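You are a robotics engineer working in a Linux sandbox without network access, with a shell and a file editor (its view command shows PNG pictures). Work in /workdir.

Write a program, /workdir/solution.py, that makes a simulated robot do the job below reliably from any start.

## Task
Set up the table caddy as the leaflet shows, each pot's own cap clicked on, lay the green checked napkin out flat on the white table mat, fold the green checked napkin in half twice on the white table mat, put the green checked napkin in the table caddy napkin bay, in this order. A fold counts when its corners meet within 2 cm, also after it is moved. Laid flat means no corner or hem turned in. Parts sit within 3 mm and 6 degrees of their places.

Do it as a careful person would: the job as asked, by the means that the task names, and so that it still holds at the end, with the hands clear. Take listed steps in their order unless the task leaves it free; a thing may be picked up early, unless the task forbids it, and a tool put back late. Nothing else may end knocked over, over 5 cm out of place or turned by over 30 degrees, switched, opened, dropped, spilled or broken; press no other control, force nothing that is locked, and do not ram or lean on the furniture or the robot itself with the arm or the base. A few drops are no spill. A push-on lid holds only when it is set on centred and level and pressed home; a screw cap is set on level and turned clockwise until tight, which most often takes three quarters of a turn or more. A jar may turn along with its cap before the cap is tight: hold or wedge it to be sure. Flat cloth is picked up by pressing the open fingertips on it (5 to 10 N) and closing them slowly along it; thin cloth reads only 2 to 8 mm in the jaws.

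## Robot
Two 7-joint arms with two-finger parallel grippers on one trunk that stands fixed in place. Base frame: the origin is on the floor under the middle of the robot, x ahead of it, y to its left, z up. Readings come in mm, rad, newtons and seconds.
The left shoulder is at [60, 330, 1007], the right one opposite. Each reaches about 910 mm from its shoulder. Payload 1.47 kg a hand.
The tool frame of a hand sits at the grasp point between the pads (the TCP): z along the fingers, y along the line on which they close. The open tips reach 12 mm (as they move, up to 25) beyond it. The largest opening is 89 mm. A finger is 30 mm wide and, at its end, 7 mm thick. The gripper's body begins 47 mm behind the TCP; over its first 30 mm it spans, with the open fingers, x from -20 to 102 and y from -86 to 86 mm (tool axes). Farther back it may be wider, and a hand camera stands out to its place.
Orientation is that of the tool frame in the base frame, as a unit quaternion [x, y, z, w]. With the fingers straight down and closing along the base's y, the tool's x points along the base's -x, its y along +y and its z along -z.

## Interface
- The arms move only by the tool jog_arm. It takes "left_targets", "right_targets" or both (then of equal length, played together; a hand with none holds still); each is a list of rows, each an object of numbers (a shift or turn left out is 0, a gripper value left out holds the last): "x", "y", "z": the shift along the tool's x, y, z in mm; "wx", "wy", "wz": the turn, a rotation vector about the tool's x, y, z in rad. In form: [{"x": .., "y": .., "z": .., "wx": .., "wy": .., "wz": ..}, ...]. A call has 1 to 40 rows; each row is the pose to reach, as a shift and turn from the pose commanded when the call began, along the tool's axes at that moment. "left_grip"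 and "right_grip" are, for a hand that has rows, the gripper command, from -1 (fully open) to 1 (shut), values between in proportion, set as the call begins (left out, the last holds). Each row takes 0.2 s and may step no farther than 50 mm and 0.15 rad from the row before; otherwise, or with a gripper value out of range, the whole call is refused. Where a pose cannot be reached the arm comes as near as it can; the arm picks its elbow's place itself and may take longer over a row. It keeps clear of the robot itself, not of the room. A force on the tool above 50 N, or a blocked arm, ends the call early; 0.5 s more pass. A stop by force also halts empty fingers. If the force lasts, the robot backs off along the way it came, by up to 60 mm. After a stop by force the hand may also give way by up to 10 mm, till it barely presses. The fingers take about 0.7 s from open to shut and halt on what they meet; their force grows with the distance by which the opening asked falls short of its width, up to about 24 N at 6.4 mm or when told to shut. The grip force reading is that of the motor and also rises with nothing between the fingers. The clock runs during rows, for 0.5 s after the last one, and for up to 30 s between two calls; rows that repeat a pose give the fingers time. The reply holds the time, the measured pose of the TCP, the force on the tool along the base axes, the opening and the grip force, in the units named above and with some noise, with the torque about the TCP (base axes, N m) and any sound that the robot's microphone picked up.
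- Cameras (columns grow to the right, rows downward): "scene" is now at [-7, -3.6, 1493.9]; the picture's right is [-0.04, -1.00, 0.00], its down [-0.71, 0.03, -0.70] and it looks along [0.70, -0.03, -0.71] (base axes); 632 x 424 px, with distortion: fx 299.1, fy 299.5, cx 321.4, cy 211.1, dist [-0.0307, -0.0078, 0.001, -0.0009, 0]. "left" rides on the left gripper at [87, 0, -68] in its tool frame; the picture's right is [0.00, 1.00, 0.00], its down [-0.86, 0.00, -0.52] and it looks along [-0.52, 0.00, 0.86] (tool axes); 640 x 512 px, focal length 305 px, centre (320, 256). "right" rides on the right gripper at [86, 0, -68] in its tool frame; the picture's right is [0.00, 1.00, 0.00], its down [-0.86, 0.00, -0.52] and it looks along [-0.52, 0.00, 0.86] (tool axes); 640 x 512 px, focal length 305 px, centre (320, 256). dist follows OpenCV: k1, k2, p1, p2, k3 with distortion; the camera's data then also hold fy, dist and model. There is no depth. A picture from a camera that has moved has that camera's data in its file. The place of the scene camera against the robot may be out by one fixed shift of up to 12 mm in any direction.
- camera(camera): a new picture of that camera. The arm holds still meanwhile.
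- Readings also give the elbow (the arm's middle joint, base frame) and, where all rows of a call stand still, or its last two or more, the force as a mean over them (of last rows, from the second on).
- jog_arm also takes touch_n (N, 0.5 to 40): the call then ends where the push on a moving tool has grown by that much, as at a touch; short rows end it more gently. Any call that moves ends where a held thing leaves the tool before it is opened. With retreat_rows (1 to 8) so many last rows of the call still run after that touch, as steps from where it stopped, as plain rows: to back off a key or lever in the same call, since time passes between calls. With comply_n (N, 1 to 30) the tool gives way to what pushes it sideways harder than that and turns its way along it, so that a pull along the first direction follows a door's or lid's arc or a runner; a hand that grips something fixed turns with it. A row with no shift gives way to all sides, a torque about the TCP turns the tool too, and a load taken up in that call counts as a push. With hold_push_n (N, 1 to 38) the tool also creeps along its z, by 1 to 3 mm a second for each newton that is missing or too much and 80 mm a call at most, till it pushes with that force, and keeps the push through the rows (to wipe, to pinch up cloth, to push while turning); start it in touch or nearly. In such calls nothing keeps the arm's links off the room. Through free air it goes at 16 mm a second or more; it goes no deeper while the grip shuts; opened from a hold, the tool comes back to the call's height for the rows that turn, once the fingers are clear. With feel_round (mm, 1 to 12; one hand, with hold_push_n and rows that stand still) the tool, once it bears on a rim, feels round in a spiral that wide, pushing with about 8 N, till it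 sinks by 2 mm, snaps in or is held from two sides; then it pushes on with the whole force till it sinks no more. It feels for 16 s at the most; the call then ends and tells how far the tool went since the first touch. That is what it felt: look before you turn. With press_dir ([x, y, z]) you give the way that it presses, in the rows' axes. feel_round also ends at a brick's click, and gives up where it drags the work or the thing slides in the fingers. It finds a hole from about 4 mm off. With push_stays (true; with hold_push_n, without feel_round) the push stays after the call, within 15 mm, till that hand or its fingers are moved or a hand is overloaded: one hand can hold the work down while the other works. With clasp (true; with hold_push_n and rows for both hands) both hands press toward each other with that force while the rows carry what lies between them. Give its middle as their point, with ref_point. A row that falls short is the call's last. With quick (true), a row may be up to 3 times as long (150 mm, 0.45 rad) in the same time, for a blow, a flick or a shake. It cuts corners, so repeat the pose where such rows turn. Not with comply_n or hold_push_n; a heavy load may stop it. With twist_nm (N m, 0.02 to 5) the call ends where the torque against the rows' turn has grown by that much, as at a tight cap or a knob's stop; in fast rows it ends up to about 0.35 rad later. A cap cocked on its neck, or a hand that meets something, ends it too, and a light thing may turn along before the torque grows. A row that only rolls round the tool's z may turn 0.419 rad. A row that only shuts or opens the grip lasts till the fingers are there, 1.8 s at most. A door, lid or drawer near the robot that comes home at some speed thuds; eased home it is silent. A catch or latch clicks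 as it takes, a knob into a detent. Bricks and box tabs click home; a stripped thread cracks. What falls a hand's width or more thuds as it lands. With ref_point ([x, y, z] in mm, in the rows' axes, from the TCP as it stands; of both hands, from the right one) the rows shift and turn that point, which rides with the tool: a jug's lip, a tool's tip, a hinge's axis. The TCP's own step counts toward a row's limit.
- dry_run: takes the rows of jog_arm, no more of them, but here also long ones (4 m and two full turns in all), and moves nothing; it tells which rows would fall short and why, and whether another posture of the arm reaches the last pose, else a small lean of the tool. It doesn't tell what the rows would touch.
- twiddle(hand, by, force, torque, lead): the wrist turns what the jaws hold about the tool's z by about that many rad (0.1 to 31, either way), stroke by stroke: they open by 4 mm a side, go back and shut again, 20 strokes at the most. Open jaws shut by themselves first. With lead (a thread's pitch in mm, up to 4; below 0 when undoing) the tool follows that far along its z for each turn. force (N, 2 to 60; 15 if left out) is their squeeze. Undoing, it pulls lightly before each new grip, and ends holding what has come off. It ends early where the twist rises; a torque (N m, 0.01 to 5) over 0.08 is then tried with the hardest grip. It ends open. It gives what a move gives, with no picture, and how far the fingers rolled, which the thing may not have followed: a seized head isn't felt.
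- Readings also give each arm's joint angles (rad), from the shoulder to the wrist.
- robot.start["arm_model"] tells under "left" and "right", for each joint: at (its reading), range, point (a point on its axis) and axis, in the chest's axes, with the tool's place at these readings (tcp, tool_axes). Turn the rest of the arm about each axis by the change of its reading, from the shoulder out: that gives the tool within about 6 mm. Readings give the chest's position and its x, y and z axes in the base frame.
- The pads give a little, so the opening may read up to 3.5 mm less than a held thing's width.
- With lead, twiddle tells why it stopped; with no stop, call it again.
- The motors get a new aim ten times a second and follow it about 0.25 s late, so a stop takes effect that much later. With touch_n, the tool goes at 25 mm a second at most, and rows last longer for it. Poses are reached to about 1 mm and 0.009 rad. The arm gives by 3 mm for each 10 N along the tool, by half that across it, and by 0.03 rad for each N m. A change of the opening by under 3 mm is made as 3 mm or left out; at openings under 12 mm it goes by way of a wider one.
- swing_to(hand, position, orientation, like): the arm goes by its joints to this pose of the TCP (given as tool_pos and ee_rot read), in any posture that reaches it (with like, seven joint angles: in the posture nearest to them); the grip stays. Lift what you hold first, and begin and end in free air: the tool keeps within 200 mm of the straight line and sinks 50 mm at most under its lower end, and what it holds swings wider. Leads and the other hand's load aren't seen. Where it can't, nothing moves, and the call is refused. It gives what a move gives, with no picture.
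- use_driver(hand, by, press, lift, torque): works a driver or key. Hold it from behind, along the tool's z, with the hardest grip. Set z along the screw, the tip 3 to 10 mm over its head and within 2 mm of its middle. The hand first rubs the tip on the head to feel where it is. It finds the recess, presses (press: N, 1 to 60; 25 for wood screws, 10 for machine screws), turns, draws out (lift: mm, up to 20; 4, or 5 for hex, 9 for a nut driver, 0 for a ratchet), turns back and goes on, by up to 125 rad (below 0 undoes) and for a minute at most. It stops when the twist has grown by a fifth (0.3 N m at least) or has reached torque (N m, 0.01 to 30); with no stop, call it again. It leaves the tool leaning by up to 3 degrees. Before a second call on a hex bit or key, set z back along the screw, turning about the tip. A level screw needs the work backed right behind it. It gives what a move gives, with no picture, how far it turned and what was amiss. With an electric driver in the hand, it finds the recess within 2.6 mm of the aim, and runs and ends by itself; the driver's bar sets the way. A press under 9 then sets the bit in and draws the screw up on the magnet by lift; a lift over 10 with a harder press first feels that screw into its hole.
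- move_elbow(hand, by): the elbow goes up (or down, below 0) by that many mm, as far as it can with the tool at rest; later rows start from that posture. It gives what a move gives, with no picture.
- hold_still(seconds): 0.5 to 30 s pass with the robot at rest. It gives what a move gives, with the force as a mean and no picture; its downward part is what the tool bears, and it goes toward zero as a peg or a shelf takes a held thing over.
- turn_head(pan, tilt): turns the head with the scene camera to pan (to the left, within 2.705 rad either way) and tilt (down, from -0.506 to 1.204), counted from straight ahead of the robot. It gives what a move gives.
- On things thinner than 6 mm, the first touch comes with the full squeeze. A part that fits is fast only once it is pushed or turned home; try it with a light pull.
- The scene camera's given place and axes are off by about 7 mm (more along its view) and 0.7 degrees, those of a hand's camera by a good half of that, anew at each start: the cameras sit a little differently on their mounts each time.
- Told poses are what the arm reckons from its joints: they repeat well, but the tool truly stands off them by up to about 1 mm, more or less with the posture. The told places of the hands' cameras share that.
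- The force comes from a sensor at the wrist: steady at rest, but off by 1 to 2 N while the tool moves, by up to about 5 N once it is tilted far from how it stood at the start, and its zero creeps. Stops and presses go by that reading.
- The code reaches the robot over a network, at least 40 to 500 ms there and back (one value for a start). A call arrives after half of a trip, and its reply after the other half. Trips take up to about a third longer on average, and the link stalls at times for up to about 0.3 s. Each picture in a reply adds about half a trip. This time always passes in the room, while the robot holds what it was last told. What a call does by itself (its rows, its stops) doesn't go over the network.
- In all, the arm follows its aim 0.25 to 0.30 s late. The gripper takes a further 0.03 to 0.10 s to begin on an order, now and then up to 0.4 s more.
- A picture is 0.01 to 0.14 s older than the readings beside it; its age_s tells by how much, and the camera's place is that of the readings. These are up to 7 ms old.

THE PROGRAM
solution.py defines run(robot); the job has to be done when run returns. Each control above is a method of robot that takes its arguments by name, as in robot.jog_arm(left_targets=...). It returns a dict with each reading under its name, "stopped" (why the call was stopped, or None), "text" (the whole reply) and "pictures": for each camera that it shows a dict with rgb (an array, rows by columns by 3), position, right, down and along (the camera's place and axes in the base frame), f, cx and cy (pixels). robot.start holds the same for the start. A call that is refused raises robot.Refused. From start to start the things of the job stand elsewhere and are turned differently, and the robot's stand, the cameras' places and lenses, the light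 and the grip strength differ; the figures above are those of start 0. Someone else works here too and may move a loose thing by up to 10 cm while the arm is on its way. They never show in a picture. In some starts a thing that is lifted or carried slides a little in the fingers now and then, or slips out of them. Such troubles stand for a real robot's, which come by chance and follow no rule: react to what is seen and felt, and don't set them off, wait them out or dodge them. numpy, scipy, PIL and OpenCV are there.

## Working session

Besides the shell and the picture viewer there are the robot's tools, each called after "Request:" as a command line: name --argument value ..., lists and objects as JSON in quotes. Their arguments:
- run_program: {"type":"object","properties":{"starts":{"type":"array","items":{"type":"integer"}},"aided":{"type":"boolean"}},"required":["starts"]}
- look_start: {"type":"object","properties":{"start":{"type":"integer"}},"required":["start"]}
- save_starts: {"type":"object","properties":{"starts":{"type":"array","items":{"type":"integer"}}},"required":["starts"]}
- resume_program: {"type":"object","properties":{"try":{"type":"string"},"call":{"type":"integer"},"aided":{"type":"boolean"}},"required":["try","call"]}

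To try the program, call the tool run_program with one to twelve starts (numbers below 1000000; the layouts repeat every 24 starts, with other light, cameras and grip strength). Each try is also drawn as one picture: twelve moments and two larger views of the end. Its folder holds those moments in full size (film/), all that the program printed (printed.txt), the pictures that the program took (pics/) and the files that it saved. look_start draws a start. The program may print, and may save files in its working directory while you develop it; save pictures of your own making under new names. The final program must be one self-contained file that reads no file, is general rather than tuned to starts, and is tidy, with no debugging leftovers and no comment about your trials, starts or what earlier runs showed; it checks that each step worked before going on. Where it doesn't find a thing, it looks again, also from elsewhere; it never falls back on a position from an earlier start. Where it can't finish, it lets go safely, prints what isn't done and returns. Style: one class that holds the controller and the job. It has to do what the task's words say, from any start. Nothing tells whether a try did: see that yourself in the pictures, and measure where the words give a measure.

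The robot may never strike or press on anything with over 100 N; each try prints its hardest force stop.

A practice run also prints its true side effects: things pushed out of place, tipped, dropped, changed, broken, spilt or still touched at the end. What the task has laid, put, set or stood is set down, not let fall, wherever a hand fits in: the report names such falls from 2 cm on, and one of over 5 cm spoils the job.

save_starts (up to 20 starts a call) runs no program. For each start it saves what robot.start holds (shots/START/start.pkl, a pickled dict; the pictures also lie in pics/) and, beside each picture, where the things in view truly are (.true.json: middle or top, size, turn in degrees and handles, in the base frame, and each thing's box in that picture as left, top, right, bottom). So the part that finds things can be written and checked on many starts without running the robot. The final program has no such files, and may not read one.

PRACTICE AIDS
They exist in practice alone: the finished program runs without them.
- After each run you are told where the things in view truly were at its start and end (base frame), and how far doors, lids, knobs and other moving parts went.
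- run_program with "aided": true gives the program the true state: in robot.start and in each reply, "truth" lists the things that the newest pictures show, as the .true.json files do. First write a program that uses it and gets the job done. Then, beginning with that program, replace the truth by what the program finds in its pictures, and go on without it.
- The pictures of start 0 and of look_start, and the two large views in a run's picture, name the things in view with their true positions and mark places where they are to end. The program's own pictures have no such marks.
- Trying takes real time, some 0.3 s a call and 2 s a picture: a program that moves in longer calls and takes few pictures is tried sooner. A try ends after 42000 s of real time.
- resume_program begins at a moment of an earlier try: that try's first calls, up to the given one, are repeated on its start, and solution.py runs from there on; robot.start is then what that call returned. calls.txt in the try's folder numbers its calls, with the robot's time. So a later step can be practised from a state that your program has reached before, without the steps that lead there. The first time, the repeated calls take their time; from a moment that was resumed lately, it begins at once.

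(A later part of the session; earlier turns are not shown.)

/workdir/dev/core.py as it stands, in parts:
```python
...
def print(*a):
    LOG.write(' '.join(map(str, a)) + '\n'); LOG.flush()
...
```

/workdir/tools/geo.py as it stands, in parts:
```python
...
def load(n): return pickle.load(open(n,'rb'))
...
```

Request:
run_program --starts '[0,1,2,3,4,7,9,16]' --aided true

```text
start 0: the program ran to its end; ended at 211 s after 96 calls; force stops 0; side effects: none; picture: runs/015_start0/film.png
truly, at the start (base frame, mm): wooden table caddy middle [688.0, -230.0, 756.0], turned -96.0 degrees; salt cellar middle [579.0, -414.0, 778.0], turned 173.0 degrees; pepper pot middle [648.0, -422.0, 778.0], turned 173.0 degrees; toothpick pot middle [718.0, -430.0, 778.0], turned 173.0 degrees; white pot cap middle [640.0, -492.0, 755.0], turned 173.0 degrees; red pot cap middle [709.0, -500.0, 755.0], turned 173.0 degrees; green pot cap middle [570.0, -484.0, 755.0], turned 173.0 degrees; green checked napkin middle [688.0, 350.0, 759.0], its own corners [[692.0, 364.0, 741.0], [604.0, 409.0, 741.0], [657.0, 300.0, 741.0], [834.0, 322.0, 741.0]], 25% lying open; white table mat top [735.0, 79.0, 740.0], turned -90.0 degrees; table caddy napkin bay top [721.0, -233.0, 746.0], turned -96.0 degrees
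truly, at the end (base frame, mm): wooden table caddy middle [692.0, -228.0, 756.0], turned -96.0 degrees; salt cellar middle [600.0, -152.0, 776.0], turned -95.0 degrees; pepper pot middle [593.0, -218.0, 776.0], turned -75.0 degrees; toothpick pot middle [586.0, -283.0, 776.0], turned -99.0 degrees; white pot cap middle [600.0, -152.0, 804.0], turned -99.0 degrees; red pot cap middle [593.0, -218.0, 804.0], turned -100.0 degrees; green pot cap middle [586.0, -283.0, 804.0], turned -99.0 degrees; green checked napkin middle [688.0, 350.0, 759.0], its own corners [[692.0, 364.0, 741.0], [604.0, 409.0, 741.0], [657.0, 300.0, 741.0], [834.0, 322.0, 741.0]], 25% lying open; white table mat top [735.0, 79.0, 740.0], turned -90.0 degrees; table caddy napkin bay top [725.0, -231.0, 746.0], turned -96.0 degrees; little grey board middle [644.0, -457.0, 744.0], turned -97.0 degrees; table caddy leaflet middle [1026.0, -142.0, 873.0], turned -98.0 degrees

start 1: the program ran to its end; ended at 207 s after 98 calls; force stops 0; side effects: none; picture: runs/015_start1/film.png
truly, at the start (base frame, mm): wooden table caddy middle [696.0, -240.0, 756.0], turned -78.0 degrees; salt cellar middle [605.0, -418.0, 778.0], turned 180.0 degrees; pepper pot middle [675.0, -418.0, 778.0], turned 180.0 degrees; toothpick pot middle [745.0, -418.0, 778.0], turned 180.0 degrees; white pot cap middle [675.0, -488.0, 755.0], turned 180.0 degrees; red pot cap middle [745.0, -488.0, 755.0], turned 180.0 degrees; green pot cap middle [605.0, -488.0, 755.0], turned 180.0 degrees; green checked napkin middle [688.0, 350.0, 759.0], its own corners [[692.0, 364.0, 741.0], [604.0, 409.0, 741.0], [657.0, 300.0, 741.0], [834.0, 322.0, 741.0]], 25% lying open; white table mat top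 [735.0, 79.0, 740.0], turned -90.0 degrees; table caddy napkin bay top [728.0, -233.0, 746.0], turned -78.0 degrees
truly, at the end (base frame, mm): wooden table caddy middle [697.0, -241.0, 756.0], turned -79.0 degrees; salt cellar middle [586.0, -195.0, 776.0], turned -77.0 degrees; pepper pot middle [599.0, -260.0, 776.0], turned -79.0 degrees; toothpick pot middle [612.0, -325.0, 776.0], turned -60.0 degrees; white pot cap middle [586.0, -195.0, 804.0], turned -77.0 degrees; red pot cap middle [599.0, -260.0, 804.0], turned -82.0 degrees; green pot cap middle [612.0, -325.0, 804.0], turned -79.0 degrees; green checked napkin middle [688.0, 350.0, 759.0], its own corners [[692.0, 364.0, 741.0], [604.0, 409.0, 741.0], [657.0, 300.0, 741.0], [834.0, 322.0, 741.0]], 25% lying open; white table mat top [735.0, 79.0, 740.0], turned -90.0 degrees; table caddy napkin bay top [729.0, -234.0, 746.0], turned -79.0 degrees; little grey board middle [675.0, -454.0, 744.0], turned -90.0 degrees; table caddy leaflet middle [1074.0, -78.0, 873.0], turned -85.0 degrees

start 2: the program ran to its end; ended at 166 s after 93 calls; force stops 0; side effects: none; picture: runs/015_start2/film.png
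truly, at the start (base frame, mm): wooden table caddy middle [729.0, -226.0, 756.0], turned -98.0 degrees; salt cellar middle [620.0, -430.0, 778.0], turned -173.0 degrees; pepper pot middle [689.0, -422.0, 778.0], turned -173.0 degrees; toothpick pot middle [759.0, -414.0, 778.0], turned -173.0 degrees; white pot cap middle [697.0, -491.0, 755.0], turned -173.0 degrees; red pot cap middle [767.0, -483.0, 755.0], turned -173.0 degrees; green pot cap middle [628.0, -499.0, 755.0], turned -173.0 degrees; green checked napkin middle [688.0, 350.0, 759.0], its own corners [[692.0, 364.0, 741.0], [604.0, 409.0, 741.0], [657.0, 300.0, 741.0], [834.0, 322.0, 741.0]], 25% lying open; white table mat top [735.0, 79.0, 740.0], turned -90.0 degrees; table caddy napkin bay top [762.0, -231.0, 746.0], turned -98.0 degrees
truly, at the end (base frame, mm): wooden table caddy middle [729.0, -227.0, 756.0], turned -98.0 degrees; salt cellar middle [641.0, -147.0, 776.0], turned -99.0 degrees; pepper pot middle [631.0, -213.0, 776.0], turned -98.0 degrees; toothpick pot middle [622.0, -278.0, 776.0], turned -98.0 degrees; white pot cap middle [641.0, -147.0, 804.0], turned -99.0 degrees; red pot cap middle [631.0, -213.0, 804.0], turned -98.0 degrees; green pot cap middle [622.0, -278.0, 804.0], turned -86.0 degrees; green checked napkin middle [688.0, 350.0, 759.0], its own corners [[692.0, 364.0, 741.0], [604.0, 409.0, 741.0], [657.0, 300.0, 741.0], [834.0, 322.0, 741.0]], 25% lying open; white table mat top [735.0, 79.0, 740.0], turned -90.0 degrees; table caddy napkin bay top [762.0, -232.0, 746.0], turned -98.0 degrees; little grey board middle [694.0, -457.0, 744.0], turned -83.0 degrees

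start 3: the program ran to its end; ended at 170 s after 95 calls; force stops 0; side effects: none; picture: runs/015_start3/film.png
truly, at the start (base frame, mm): wooden table caddy middle [700.0, -219.0, 756.0], turned -100.0 degrees; salt cellar middle [574.0, -427.0, 778.0], turned -173.0 degrees; pepper pot middle [644.0, -418.0, 778.0], turned -173.0 degrees; toothpick pot middle [713.0, -410.0, 778.0], turned -173.0 degrees; white pot cap middle [652.0, -488.0, 755.0], turned -173.0 degrees; red pot cap middle [722.0, -479.0, 755.0], turned -173.0 degrees; green pot cap middle [583.0, -496.0, 755.0], turned -173.0 degrees; green checked napkin middle [688.0, 350.0, 759.0], its own corners [[692.0, 364.0, 741.0], [604.0, 409.0, 741.0], [657.0, 300.0, 741.0], [834.0, 322.0, 741.0]], 25% lying open; white table mat top [735.0, 79.0, 740.0], turned -90.0 degrees; table caddy napkin bay top [733.0, -225.0, 746.0], turned -100.0 degrees
truly, at the end (base frame, mm): wooden table caddy middle [701.0, -220.0, 756.0], turned -100.0 degrees; salt cellar middle [615.0, -137.0, 776.0], turned -98.0 degrees; pepper pot middle [603.0, -202.0, 776.0], turned -100.0 degrees; toothpick pot middle [591.0, -267.0, 776.0], turned -94.0 degrees; white pot cap middle [615.0, -137.0, 804.0], turned -95.0 degrees; red pot cap middle [603.0, -202.0, 804.0], turned -97.0 degrees; green pot cap middle [591.0, -267.0, 804.0], turned -93.0 degrees; green checked napkin middle [688.0, 350.0, 759.0], its own corners [[692.0, 364.0, 741.0], [604.0, 409.0, 741.0], [657.0, 300.0, 741.0], [834.0, 322.0, 741.0]], 25% lying open; white table mat top [735.0, 79.0, 740.0], turned -90.0 degrees; table caddy napkin bay top [733.0, -226.0, 746.0], turned -100.0 degrees; little grey board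 middle [649.0, -450.0, 744.0], turned -83.0 degrees; table caddy leaflet middle [1040.0, -85.0, 873.0], turned -97.0 degrees

start 4: the program ran to its end; ended at 179 s after 93 calls; force stops 0; side effects: none; picture: runs/015_start4/film.png
truly, at the start (base frame, mm): wooden table caddy middle [713.0, -215.0, 756.0], turned -83.0 degrees; salt cellar middle [606.0, -400.0, 778.0], turned 166.0 degrees; pepper pot middle [673.0, -417.0, 778.0], turned 166.0 degrees; toothpick pot middle [741.0, -434.0, 778.0], turned 166.0 degrees; white pot cap middle [656.0, -485.0, 755.0], turned 166.0 degrees; red pot cap middle [724.0, -502.0, 755.0], turned 166.0 degrees; green pot cap middle [589.0, -468.0, 755.0], turned 166.0 degrees; green checked napkin middle [688.0, 350.0, 759.0], its own corners [[692.0, 364.0, 741.0], [604.0, 409.0, 741.0], [657.0, 300.0, 741.0], [834.0, 322.0, 741.0]], 25% lying open; white table mat top [735.0, 79.0, 740.0], turned -90.0 degrees; table caddy napkin bay top [746.0, -210.0, 746.0], turned -83.0 degrees
truly, at the end (base frame, mm): wooden table caddy middle [716.0, -214.0, 756.0], turned -83.0 degrees; salt cellar middle [609.0, -161.0, 776.0], turned -83.0 degrees; pepper pot middle [617.0, -227.0, 776.0], turned -84.0 degrees; toothpick pot middle [701.0, -413.0, 766.0], turned -96.0 degrees; white pot cap middle [609.0, -161.0, 804.0], turned -83.0 degrees; red pot cap middle [617.0, -227.0, 804.0], turned -83.0 degrees; green pot cap middle [689.0, -529.0, 753.0], turned 90.0 degrees; green checked napkin middle [688.0, 350.0, 759.0], its own corners [[692.0, 364.0, 741.0], [604.0, 409.0, 741.0], [657.0, 300.0, 741.0], [834.0, 322.0, 741.0]], 25% lying open; white table mat top [735.0, 79.0, 740.0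], turned -90.0 degrees; table caddy napkin bay top [749.0, -210.0, 746.0], turned -83.0 degrees; little grey board middle [665.0, -451.0, 744.0], turned -103.0 degrees; table caddy leaflet middle [1021.0, -103.0, 873.0], turned -100.0 degrees

start 7: the program ran to its end; ended at 188 s after 94 calls; force stops 0; side effects: none; picture: runs/015_start7/film.png
truly, at the start (base frame, mm): wooden table caddy middle [702.0, -218.0, 756.0], turned -71.0 degrees; salt cellar middle [603.0, -422.0, 778.0], turned -176.0 degrees; pepper pot middle [673.0, -418.0, 778.0], turned -176.0 degrees; toothpick pot middle [743.0, -413.0, 778.0], turned -176.0 degrees; white pot cap middle [678.0, -487.0, 755.0], turned -176.0 degrees; red pot cap middle [748.0, -483.0, 755.0], turned -176.0 degrees; green pot cap middle [608.0, -492.0, 755.0], turned -176.0 degrees; green checked napkin middle [688.0, 350.0, 759.0], its own corners [[692.0, 364.0, 741.0], [604.0, 409.0, 741.0], [657.0, 300.0, 741.0], [834.0, 322.0, 741.0]], 25% lying open; white table mat top [735.0, 79.0, 740.0], turned -90.0 degrees; table caddy napkin bay top [733.0, -208.0, 746.0], turned -71.0 degrees
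truly, at the end (base frame, mm): wooden table caddy middle [701.0, -218.0, 756.0], turned -71.0 degrees; salt cellar middle [586.0, -187.0, 776.0], turned -71.0 degrees; pepper pot middle [607.0, -249.0, 776.0], turned -70.0 degrees; toothpick pot middle [628.0, -312.0, 776.0], turned -71.0 degrees; white pot cap middle [586.0, -187.0, 804.0], turned -70.0 degrees; red pot cap middle [691.0, -461.0, 755.0], turned -175.0 degrees; green pot cap middle [628.0, -312.0, 804.0], turned -68.0 degrees; green checked napkin middle [688.0, 350.0, 759.0], its own corners [[692.0, 364.0, 741.0], [604.0, 409.0, 741.0], [657.0, 300.0, 741.0], [834.0, 322.0, 741.0]], 25% lying open; white table mat top [735.0, 79.0, 740.0], turned -90.0 degrees; table caddy napkin bay top [732.0, -207.0, 746.0], turned -71.0 degrees; little grey board middle [676.0, -452.0, 744.0], turned -86.0 degrees; table caddy leaflet middle [1036.0, -120.0, 873.0], turned -98.0 degrees

start 9: the program ran to its end; ended at 219 s after 97 calls; force stops 0; side effects: none; picture: runs/015_start9/film.png
truly, at the start (base frame, mm): wooden table caddy middle [723.0, -243.0, 756.0], turned -93.0 degrees; salt cellar middle [581.0, -423.0, 778.0], turned 180.0 degrees; pepper pot middle [651.0, -423.0, 778.0], turned 180.0 degrees; toothpick pot middle [721.0, -423.0, 778.0], turned 180.0 degrees; white pot cap middle [650.0, -493.0, 755.0], turned 180.0 degrees; red pot cap middle [720.0, -493.0, 755.0], turned 180.0 degrees; green pot cap middle [580.0, -493.0, 755.0], turned 180.0 degrees; green checked napkin middle [688.0, 350.0, 759.0], its own corners [[692.0, 364.0, 741.0], [604.0, 409.0, 741.0], [657.0, 300.0, 741.0], [834.0, 322.0, 741.0]], 25% lying open; white table mat top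 [735.0, 79.0, 740.0], turned -90.0 degrees; table caddy napkin bay top [756.0, -245.0, 746.0], turned -93.0 degrees
truly, at the end (base frame, mm): wooden table caddy middle [723.0, -240.0, 756.0], turned -93.0 degrees; salt cellar middle [627.0, -168.0, 776.0], turned -93.0 degrees; pepper pot middle [624.0, -234.0, 776.0], turned -94.0 degrees; toothpick pot middle [620.0, -300.0, 776.0], turned -87.0 degrees; white pot cap middle [627.0, -168.0, 804.0], turned -95.0 degrees; red pot cap middle [624.0, -234.0, 804.0], turned -94.0 degrees; green pot cap middle [620.0, -300.0, 804.0], turned -95.0 degrees; green checked napkin middle [688.0, 350.0, 759.0], its own corners [[692.0, 364.0, 741.0], [604.0, 409.0, 741.0], [657.0, 300.0, 741.0], [834.0, 322.0, 741.0]], 25% lying open; white table mat top [735.0, 79.0, 740.0], turned -90.0 degrees; table caddy napkin bay top [756.0, -242.0, 746.0], turned -93.0 degrees; little grey board middle [652.0, -457.0, 744.0], turned -90.0 degrees; table caddy leaflet middle [1044.0, -70.0, 873.0], turned -78.0 degrees

start 16: the program ran to its end; ended at 179 s after 94 calls; force stops 0; side effects: none; picture: runs/015_start16/film.png
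truly, at the start (base frame, mm): wooden table caddy middle [732.0, -216.0, 756.0], turned -102.0 degrees; salt cellar middle [637.0, -404.0, 778.0], turned 163.0 degrees; pepper pot middle [704.0, -425.0, 778.0], turned 163.0 degrees; toothpick pot middle [771.0, -446.0, 778.0], turned 163.0 degrees; white pot cap middle [683.0, -492.0, 755.0], turned 163.0 degrees; red pot cap middle [750.0, -513.0, 755.0], turned 163.0 degrees; green pot cap middle [616.0, -471.0, 755.0], turned 163.0 degrees; green checked napkin middle [688.0, 350.0, 759.0], its own corners [[692.0, 364.0, 741.0], [604.0, 409.0, 741.0], [657.0, 300.0, 741.0], [834.0, 322.0, 741.0]], 25% lying open; white table mat top [735.0, 79.0, 740.0], turned -90.0 degrees; table caddy napkin bay top [764.0, -223.0, 746.0], turned -102.0 degrees
truly, at the end (base frame, mm): wooden table caddy middle [738.0, -214.0, 756.0], turned -103.0 degrees; salt cellar middle [655.0, -128.0, 776.0], turned -98.0 degrees; pepper pot middle [641.0, -192.0, 776.0], turned -101.0 degrees; toothpick pot middle [627.0, -257.0, 776.0], turned -102.0 degrees; white pot cap middle [655.0, -128.0, 804.0], turned -101.0 degrees; red pot cap middle [641.0, -192.0, 804.0], turned -100.0 degrees; green pot cap middle [627.0, -257.0, 804.0], turned -102.0 degrees; green checked napkin middle [688.0, 350.0, 759.0], its own corners [[692.0, 364.0, 741.0], [604.0, 409.0, 741.0], [657.0, 300.0, 741.0], [834.0, 322.0, 741.0]], 25% lying open; white table mat top [735.0, 79.0, 740.0], turned -90.0 degrees; table caddy napkin bay top [770.0, -221.0, 746.0], turned -103.0 degrees; little grey board middle [694.0, -458.0, 744.0], turned -107.0 degrees
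```

```bash
cd /workdir; grep -v '   truth\|napkin' runs/015_start0/log.txt | sed -E 's/ q=.*//' | cut -c1-190 | head -120; grep 'truth end' runs/015_start0/log.txt | cut -c1-600
```

```text
salt cellar [ 579. -414.  775.    0.    0.    0.] [ 594.5 -153.8  773.    91.    -0.     0. ]
grip t=22.8 r [578, -414, 775, 0, 0, 0] F=[-0.2, 0.4, 0.0] w=35.5 gf=23.8
over t=26.8 r [595, -153, 849, 91, 0, 0] F=[-0.2, 0.6, -0.2] w=35.5 gf=23.5
low t=28.6 r [594, -154, 793, 91, 0, 0] F=[-0.3, -0.4, -0.3] w=35.5 gf=24.5
in t=31.4 r [594, -154, 773, 91, 0, 0] F=[-0.7, 0.0, 0.4] w=35.5 gf=23.7
   left 0.1 aim [ 594.5 -153.8]
pepper pot [ 648. -422.  775.    0.    0.    0.] [ 587.6 -219.4  773.    91.    -0.     0. ]
grip t=42.7 r [648, -422, 775, 0, 0, 0] F=[-0.7, 0.1, -0.1] w=35.5 gf=23.8
over t=47.6 r [587, -220, 850, 91, 0, 0] F=[-0.6, 0.3, -0.6] w=35.5 gf=23.6
low t=49.6 r [588, -220, 794, 91, 0, 0] F=[-0.8, 0.1, -1.1] w=35.5 gf=23.7
in t=52.5 r [588, -220, 773, 91, 0, 0] F=[-0.5, 0.2, 0.3] w=35.5 gf=23.7
   left 0.2 aim [ 587.6 -219.4]
toothpick pot [ 718. -430.  775.    0.    0.    0.] [ 580.7 -285.1  773.    91.    -0.     0. ]
grip t=63.0 r [719, -430, 775, 0, 0, 0] F=[-0.7, 0.2, -0.1] w=35.5 gf=23.9
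over t=67.1 r [580, -284, 848, 91, 0, 0] F=[-0.6, 0.2, -0.4] w=35.5 gf=23.5
low t=68.9 r [581, -286, 794, 91, 0, 0] F=[-0.9, 0.6, -0.9] w=35.5 gf=23.6
in t=71.9 r [581, -286, 773, 91, 0, 0] F=[-0.5, 0.3, 0.0] w=35.5 gf=23.9
   left -0.1 aim [ 580.7 -285.1]
white pot cap [ 640. -492.  750.    0.    0.    0.] [ 594.5 -153.8  796.    91.    -0.     0. ]
board t=83.2 r [641, -492, 745, 0, 0, 0] F=[-0.3, 0.3, 0.2] w=57.6 gf=0.0
back t=84.3 r [640, -492, 749, 0, 0, 0] F=[-0.3, 0.2, -0.3] w=57.6 gf=0.1
grip t=86.3 r [641, -492, 749, 0, 0, 0] F=[-0.5, 0.1, -0.1] w=35.5 gf=23.8
over t=90.5 r [595, -153, 855, 91, 0, 0] F=[-0.5, 0.3, -0.5] w=35.5 gf=24.3
low t=92.4 r [596, -154, 812, 91, 0, 0] F=[-0.8, 0.2, 0.1] w=35.5 gf=23.4
in t=94.3 r [596, -154, 806, 91, 0, 0] F=[-1.2, 0.0, 0.0] w=35.5 gf=23.5
   left 10.9 aim [ 595. -154.]
   ! the right tool went since the first touch: [-0.1, -1.0, -7.3]
   ! stopped in row 2 (right hand): it sank and bears again, or is held from two sides; the commanded pose is now the measured one
felt t=98.8 r [596, -155, 798, 91, 0, 0] F=[-0.9, 0.2, 0.5] w=35.5 gf=23.9
   left 3.4
pushed t=101.3 r [597, -153, 797, 91, 0, 0] F=[-9.2, -1.3, 18.4] w=35.5 gf=23.0
   left 1.8
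top t=109.0 r [597, -153, 813, 90, 0, 0] F=[-0.7, 0.5, 0.8] w=11.5 gf=0.1
   ! heard: snap
pressed t=113.8 r [598, -153, 812, 90, 0, 0] F=[-0.8, 0.5, 1.2] w=12.0 gf=0.5
red pot cap [ 710. -500.  750.    0.    0.    0.] [ 587.6 -219.4  796.    91.    -0.     0. ]
board t=123.3 r [710, -500, 745, 0, 0, 0] F=[-0.4, 0.3, 0.9] w=57.6 gf=0.1
back t=124.5 r [710, -500, 749, 0, 0, 0] F=[-0.7, 0.1, -0.1] w=57.6 gf=0.0
grip t=126.5 r [710, -500, 749, 0, 0, 0] F=[-0.6, 0.0, -0.3] w=35.5 gf=23.5
over t=130.6 r [587, -219, 856, 91, 0, 0] F=[-0.9, 0.2, 0.0] w=35.5 gf=23.9
low t=132.6 r [590, -219, 809, 91, 0, 0] F=[-0.8, 0.3, 0.0] w=35.5 gf=24.3
in t=134.5 r [591, -219, 805, 91, 0, 0] F=[-0.7, 0.3, 0.4] w=35.5 gf=24.3
   left 10.2 aim [ 590. -219.]
   ! the right tool went since the first touch: [0.2, 0.2, -0.6]
felt t=152.3 r [591, -218, 798, 90, 1, 1] F=[0.5, 1.7, 8.1] w=35.3 gf=23.5
   left 2.8
   ! heard: snap
pushed t=154.8 r [592, -218, 795, 91, 1, 1] F=[-5.4, 0.6, 23.2] w=35.3 gf=23.4
   left 0.2
top t=163.0 r [592, -218, 812, 90, 0, 0] F=[-0.8, -0.1, 0.7] w=11.5 gf=0.0
pressed t=166.8 r [593, -217, 812, 90, 0, 0] F=[-1.6, -0.4, 3.5] w=11.5 gf=0.2
green pot cap [ 571. -484.  750.    0.    0.    0.] [ 583.7 -283.1  796.    91.    -0.     0. ]
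board t=176.0 r [572, -485, 745, 0, 0, 0] F=[-0.9, -0.2, 0.9] w=57.6 gf=0.2
back t=177.1 r [571, -485, 748, 0, 0, 0] F=[-0.3, 0.3, 0.3] w=57.6 gf=0.0
grip t=179.1 r [572, -484, 749, 0, 0, 0] F=[-0.3, 0.3, 0.1] w=35.5 gf=23.9
over t=183.4 r [582, -283, 855, 91, 0, 0] F=[-0.7, -0.3, -0.3] w=35.5 gf=23.6
low t=185.3 r [584, -284, 810, 91, 0, 0] F=[-1.0, 0.0, 0.4] w=35.5 gf=23.9
in t=187.3 r [585, -284, 805, 91, 0, 0] F=[-0.8, 0.3, 0.7] w=35.5 gf=23.6
   left 10.5 aim [ 584. -284.]
   ! the right tool went since the first touch: [0.0, 0.1, -7.0]
   ! stopped in row 2 (right hand): it sank and bears again, or is held from two sides; the commanded pose is now the measured one
felt t=190.0 r [585, -283, 798, 91, 0, 0] F=[-1.2, 0.2, 2.4] w=35.5 gf=23.0
   left 3.7
pushed t=192.5 r [587, -283, 798, 91, 0, 0] F=[-9.5, -0.1, 20.9] w=35.3 gf=23.5
   left 3.1
top t=201.3 r [587, -283, 813, 90, 0, 0] F=[-1.1, 0.0, 0.9] w=11.5 gf=0.3
   ! heard: snap
pressed t=205.2 r [587, -284, 812, 90, 0, 0] F=[-0.4, 0.0, 2.9] w=12.0 gf=0.1
   truth end [('wooden ', [692.0, -228.0, 756.0], -96.0, 0), ('salt ce', [600.0, -152.0, 776.0], -95.0, 0), ('pepper ', [593.0, -218.0, 776.0], -75.0, 0), ('toothpi', [586.0, -283.0, 776.0], -99.0, 0), ('white p', [600.0, -152.0, 804.0], -99.0, 0), ('red pot', [593.0, -218.0, 804.0], -100.0, 0), ('green p', [586.0, -283.0, 804.0], -99.0, 0)]
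```

```bash
cd /workdir && cat > /tmp/t.py <<'E'
import re,glob,ast,sys
for d in sorted(glob.glob('/workdir/runs/015_*'),key=lambda d:int(re.findall(r'\d+',d)[-1])):
    print('==',d); prev={}; 
    for l in open(d+'/log.txt'):
        m=re.match(r'\s+truth (\S+) (.*)',l)
        if m:
            out=[]
            for t in ast.literal_eval(m[2]):
                v=(*map(int,t[1]),int(t[2]),t[3])+t[4:]
                if t[0] in prev and (max(abs(a-b) for a,b in zip(v[:4],prev[t[0]][:4]))>2 or v[4]!=prev[t[0]][4]): out.append(f'{t[0][:5]}{v}'.replace(' ',''))
                prev[t[0]]=v
            if out: print('\n ',m[1],*out,end='')
        elif 'left' in l[:8]: print(' L'+l.split()[1],end='')
        elif 'heard' in l: print(' *'+l.split(':')[1].strip(),end='')
        elif 'went since' in l: print(' felt'+l.split(':')[1].strip().replace(' ',''),end='')
        elif l.startswith(('pressed','pushed','top')): print(' ',l[:4]+re.findall(r'\[\S+ \S+ (\d+)',l)[0],end='')
        elif '!' in l and 'sank and' not in l: print(' ',l.strip()[:110],end='')
    print()
E
python3 /tmp/t.py
```

```text
== /workdir/runs/015_start0

  place0 salt(595,-153,852,-96,0) L0.1
  pick1 salt(595,-154,776,-96,0)
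  place1 peppe(587,-220,853,-95,0) L0.2
  pick2 peppe(587,-220,776,-96,0)
  place2 tooth(580,-285,850,-96,0) L-0.1
  pick3 tooth(581,-286,776,-96,0)
  place3 white(595,-154,861,-96,0) L10.9 felt[-0.1,-1.0,-7.3] L3.4  push797 L1.8
  set3 white(596,-154,805,-99,0)  top 813 *snap  pres812
  pick4 tooth(584,-286,776,-97,0)
  place4 redp(588,-220,860,-96,0) L10.2 felt[0.2,0.2,-0.6] L2.8 *snap  push795 L0.2
  set4 peppe(592,-218,776,-75,0) redp(592,-218,804,-100,0)  top 812  pres812
  place5 green(583,-285,862,-96,0) L10.5 felt[0.0,0.1,-7.0] L3.7  push798 L3.1
  set5 green(586,-284,805,-99,0)  top 813 *snap  pres812
== /workdir/runs/015_start1

  place0 salt(585,-196,852,-78,0) L0.1
  pick1 salt(585,-195,776,-78,0)
  place1 peppe(597,-263,852,-78,0) L15.8 felt[3.1,0.9,-16.0] L-0.1
  pick2 peppe(598,-261,776,-78,0)
  place2 tooth(611,-326,852,-78,0) L15.8 felt[-2.6,1.9,-16.0] L-0.3
  pick3 tooth(608,-325,776,-77,0)
  place3 white(583,-198,862,-78,0) L11.7 felt[-0.5,0.0,-8.7] L2.8  push796 L1.9
  set3 white(584,-195,805,-77,0)  top 813 *snap  pres812
  place4 redp(596,-261,862,-79,0) L11.0 felt[0.4,0.4,-6.4] L4.1  push798 L2.5
  set4 redp(598,-260,805,-83,0)  top 813 *snap  pres812
  place5 green(609,-326,861,-79,0) L10.1 felt[0.1,-0.1,0.0] L3.4 *snap  push795 L0.8
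  set5 tooth(611,-325,776,-59,0) green(611,-325,804,-79,0)  top 812  pres812
== /workdir/runs/015_start2

  place0 salt(639,-147,851,-99,0) L-0.1
  pick1 salt(639,-148,776,-98,0)
  place1 peppe(628,-213,851,-98,1) L-0.0
  pick2 peppe(629,-213,776,-98,0)
  place2 tooth(620,-278,851,-98,1) L0.3
  pick3 tooth(621,-279,776,-96,0)
  place3 white(638,-146,861,-98,0) L10.4 felt[0.2,-0.5,-6.7] L3.8
  set3 white(640,-149,805,-99,0)  top 813 *snap  pres811  ! stopped in row 2 (right hand): the held thing left the tool; the commanded pose is now the measured one
  place4 redp(629,-213,860,-98,0) L10.5 felt[-0.2,-0.5,-6.8] L3.5
  set4 redp(630,-214,805,-97,0)  top 813 *snap  pres811  ! stopped in row 2 (right hand): the held thing left the tool; the commanded pose is now the measured one
  place5 green(620,-280,862,-98,0) L11.5 felt[0.2,0.6,-6.1] L3.6
  set5 green(621,-278,805,-86,0)  top 813 *snap  pres811  ! stopped in row 2 (right hand): the held thing left the tool; the commanded pose is now the measured one
== /workdir/runs/015_start3

  place0 salt(611,-137,852,-99,0) L15.9 felt[1.4,-0.7,-15.8] L0.2
  pick1 salt(614,-137,776,-98,0)
  place1 peppe(600,-202,852,-100,0) L-0.3
  pick2 peppe(602,-203,776,-99,0)
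  place2 tooth(590,-266,850,-98,0) L16.9 felt[-2.8,-2.8,-16.0] L0.8
  pick3 tooth(589,-268,776,-98,0)
  place3 white(611,-136,860,-93,0) L10.8 felt[-1.0,0.1,-7.2] L3.4
  set3 white(613,-138,805,-94,0)  top 813 *snap  pres812  ! stopped in row 2 (right hand): the held thing left the tool; the commanded pose is now the measured one
  place4 redp(599,-202,861,-100,0) L10.1 felt[-0.1,0.7,-6.5] L3.0
  set4 redp(602,-203,805,-97,0)  top 813 *snap  pres812
  place5 green(590,-267,863,-100,1) L11.4 felt[-2.2,3.0,-8.4] L3.3
  set5 tooth(590,-266,776,-95,0) green(590,-266,805,-93,0)  top 813 *snap  pres812
== /workdir/runs/015_start4

  place0 salt(605,-162,851,-83,1) L0.4
  pick1 salt(605,-163,776,-82,0)
  place1 peppe(613,-227,852,-84,0) L0.2
  pick2 peppe(612,-227,776,-83,0)  ! stopped in row 5 (right hand): the held thing left the tool; the commanded pose is now the measured one
  place2 tooth(699,-427,766,-96,90) L-3.9
  place3 white(605,-163,865,-84,0) L1.2  push795 L0.4
  set3 white(605,-163,805,-82,0)  top 813 *snap  pres811
  pick4 woode(715,-214,756,-83,0) salt(608,-162,776,-83,0) peppe(615,-227,776,-83,0) white(608,-162,804,-83,0)
  place4 tooth(699,-427,766,84,90) redp(612,-227,862,-83,0) L3.7 *snap  push797 L2.4
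  set4 redp(616,-227,804,-83,0)  top 812  pres811
  place5 green(623,-292,861,-84,0) L-3.7  push785 L-9.9
  set5 tooth(701,-413,766,-96,90) green(689,-529,753,90,158)  top 806  pres786
== /workdir/runs/015_start7

  place0 salt(586,-189,853,-71,1) L0.3
  pick1 salt(584,-188,776,-70,0)
  place1 peppe(607,-251,851,-71,0) L16.1 felt[1.6,5.1,-16.1] L0.0
  pick2 peppe(605,-249,776,-71,0)
  place2 tooth(626,-313,852,-71,0) L0.2
  pick3 tooth(626,-313,776,-71,0)
  place3 white(583,-189,860,-71,1) L11.2 felt[-1.6,-0.8,-7.6] L3.2
  set3 white(584,-188,805,-70,0)  top 813 *snap  pres812
  place4 redp(691,-461,755,-175,0) L11.3 felt[-1.5,-1.2,0.5] L12.0  top 806  pres785
  place5 green(626,-314,860,-71,0) L10.7 felt[-0.2,0.8,-6.6] L2.9
  set5 green(627,-312,805,-68,0)  top 813 *snap  pres812  ! stopped in row 1 (right hand): the held thing left the tool; the commanded pose is now the measured one
== /workdir/runs/015_start9

  place0 salt(626,-171,854,-94,0) L15.8 felt[-1.3,-2.3,-16.0] L0.0
  pick1 salt(625,-173,776,-93,0)
  place1 peppe(622,-236,852,-94,1) L-0.2
  pick2 peppe(621,-238,776,-93,0)
  place2 tooth(616,-305,852,-93,1) L15.7 felt[1.9,1.6,-16.0] L-0.2
  pick3 woode(721,-240,756,-93,0) salt(624,-168,776,-94,0) peppe(621,-234,776,-94,0) tooth(618,-300,776,-93,0)
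  place3 white(623,-171,860,-93,0) L3.5  push799 L2.5
  set3 white(625,-168,805,-95,0)  top 814 *snap  pres812  ! stopped in row 2 (right hand): the held thing left the tool; the commanded pose is now the measured one
  place4 redp(620,-233,862,-94,0) L10.5 felt[-0.5,0.1,-7.0] L3.3 *snap  push797 L1.8
  set4 redp(622,-234,804,-93,0)  top 813  pres812
  place5 green(616,-299,861,-93,0) L11.7 felt[-3.2,-3.8,-8.7] L3.2  push798 L2.8
  set5 tooth(619,-300,776,-87,0) green(620,-301,805,-95,0)  top 814 *snap  pres812
== /workdir/runs/015_start16

  place0 salt(646,-129,851,-102,1) L14.3 felt[-0.2,0.9,-1.1] L-1.3
  pick1 salt(647,-129,776,-100,0)
  place1 peppe(634,-193,852,-102,0) L0.4
  pick2 peppe(632,-194,776,-102,0)
  place2 tooth(619,-259,852,-102,0) L0.1
  pick3 tooth(619,-258,776,-103,0)
  place3 white(648,-129,862,-102,0) L3.4 *snap  push797 L1.8
  set3 white(647,-129,804,-102,0)  top 812  pres812
  pick4 woode(734,-215,756,-103,0) salt(651,-129,776,-98,0) peppe(635,-193,776,-102,0) white(651,-129,804,-101,0)
  place4 redp(632,-195,861,-102,0) L3.3 *snap  push799 L1.9
  set4 redp(636,-193,804,-101,0)  top 812  pres812
  pick5 woode(737,-215,756,-103,0) salt(654,-128,776,-98,0) peppe(640,-192,776,-101,0) tooth(625,-257,776,-103,0) white(654,-128,804,-101,0) redp(640,-192,804,-101,0)
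  place5 green(622,-257,862,-104,1) L3.5  push798 L2.0
  set5 green(626,-257,805,-102,0)  top 813 *snap  pres812
```

```bash
cd /workdir && grep -A8 '^toothpick' runs/015_start4/log.txt | sed -E 's/ q=.*//' | cut -c1-200; grep -A12 '^red pot' runs/015_start7/log.txt | sed -E 's/ q=.*//' | cut -c1-420; python3 -c "
import pickle
m=pickle.load(open('shots/0/start.pkl','rb'))['arm_model']['right']; print(m['range'])"; python3 tools/multi.py 15_4_7 4 0.75 raw _A _C place2 place4
```

```text
toothpick pot [ 741. -434.  775.    0.    2.    0.] [ 620.8 -292.8  773.   111.    -0.7    1.9]
   napkin pick2 [[692.0, 364.0, 741.0], [604.0, 409.0, 741.0], [657.0, 300.0, 741.0], [834.0, 322.0, 741.0]] 0.25 806.0
   truth pick2 [('wooden ', [712.0, -215.0, 756.0], -83.0, 0), ('salt ce', [604.0, -163.0, 776.0], -82.0, 0), ('pepper ', [612.0, -227.0, 776.0], -83.0, 0), ('toothpi', [741.0, -434.0, 778.0], 166.0, 
grip t=59.1 r [740, -434, 774, 0, 2, 0] F=[-0.4, 0.1, 0.2] w=35.5 gf=27.9
   ! stopped in row 5 (right hand): the held thing left the tool; the commanded pose is now the measured one
over t=60.8 r [732, -424, 875, 8, 2, 0] F=[-0.3, -0.4, 0.1] w=0.0 gf=22.0
   napkin place2 [[692.0, 364.0, 741.0], [604.0, 409.0, 741.0], [657.0, 300.0, 741.0], [834.0, 322.0, 741.0]] 0.25 806.0
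   truth place2 [('wooden ', [712.0, -215.0, 756.0], -83.0, 0), ('salt ce', [604.0, -163.0, 776.0], -82.0, 0), ('pepper ', [612.0, -227.0, 776.0], -83.0, 0), ('toothpi', [699.0, -427.0, 766.0], -96.0,
low t=64.6 r [619, -293, 793, 111, -1, 2] F=[-0.2, 0.0, -0.1] w=0.0 gf=21.7
red pot cap [ 748.  -483.   750.9  -15.     3.9   -1. ] [ 604.5 -250.9  796.9   90.     0.     4. ]
   napkin pick4 [[692.0, 364.0, 741.0], [604.0, 409.0, 741.0], [657.0, 300.0, 741.0], [834.0, 322.0, 741.0]] 0.25 806.0
   truth pick4 [('wooden ', [700.0, -218.0, 756.0], -71.0, 0), ('salt ce', [585.0, -187.0, 776.0], -71.0, 0), ('pepper ', [605.0, -249.0, 776.0], -71.0, 0), ('toothpi', [626.0, -313.0, 776.0], -71.0, 0), ('white p', [585.0, -187.0, 804.0], -70.0, 0), ('red pot', [748.0, -483.0, 755.0], -176.0, 0), ('green p', [608.0, -492.0, 755.0], -176.0, 0)]
board t=113.8 r [748, -483, 746, -15, 4, -1] F=[0.1, -0.2, 0.2] w=57.9 gf=0.0
back t=114.7 r [747, -483, 749, -15, 4, -1] F=[0.2, 0.1, -0.6] w=57.9 gf=0.1
grip t=116.0 r [747, -483, 750, -15, 4, -1] F=[0.3, -0.3, -0.2] w=0.0 gf=19.4
over t=120.4 r [605, -251, 856, 90, 0, 4] F=[0.5, -0.6, -0.5] w=0.0 gf=19.2
   napkin place4 [[692.0, 364.0, 741.0], [604.0, 409.0, 741.0], [657.0, 300.0, 741.0], [834.0, 322.0, 741.0]] 0.25 806.0
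   truth place4 [('wooden ', [700.0, -218.0, 756.0], -71.0, 0), ('salt ce', [585.0, -187.0, 776.0], -71.0, 0), ('pepper ', [605.0, -249.0, 776.0], -71.0, 0), ('toothpi', [626.0, -313.0, 776.0], -71.0, 0), ('white p', [585.0, -187.0, 804.0], -70.0, 0), ('red pot', [691.0, -461.0, 755.0], -175.0, 0), ('green p', [609.0, -492.0, 755.0], -176.0, 0)]
low t=121.7 r [602, -248, 812, 90, 0, 4] F=[0.2, -0.3, 0.4] w=0.0 gf=18.7
in t=123.3 r [602, -248, 807, 90, 0, 4] F=[0.1, -0.3, 0.1] w=0.0 gf=18.6
   left 11.3 aim [ 602.  -248.5]
   ! the right tool went since the first touch: [-1.5, -1.2, 0.5]
[[-3.05433, 3.05433], [-2.02458, 2.05949], [-3.05433, 3.05433], [-0.05236, 3.15905], [-3.05433, 3.05433], [-1.65806, 3.10669], [-3.05433, 3.05433]]
```

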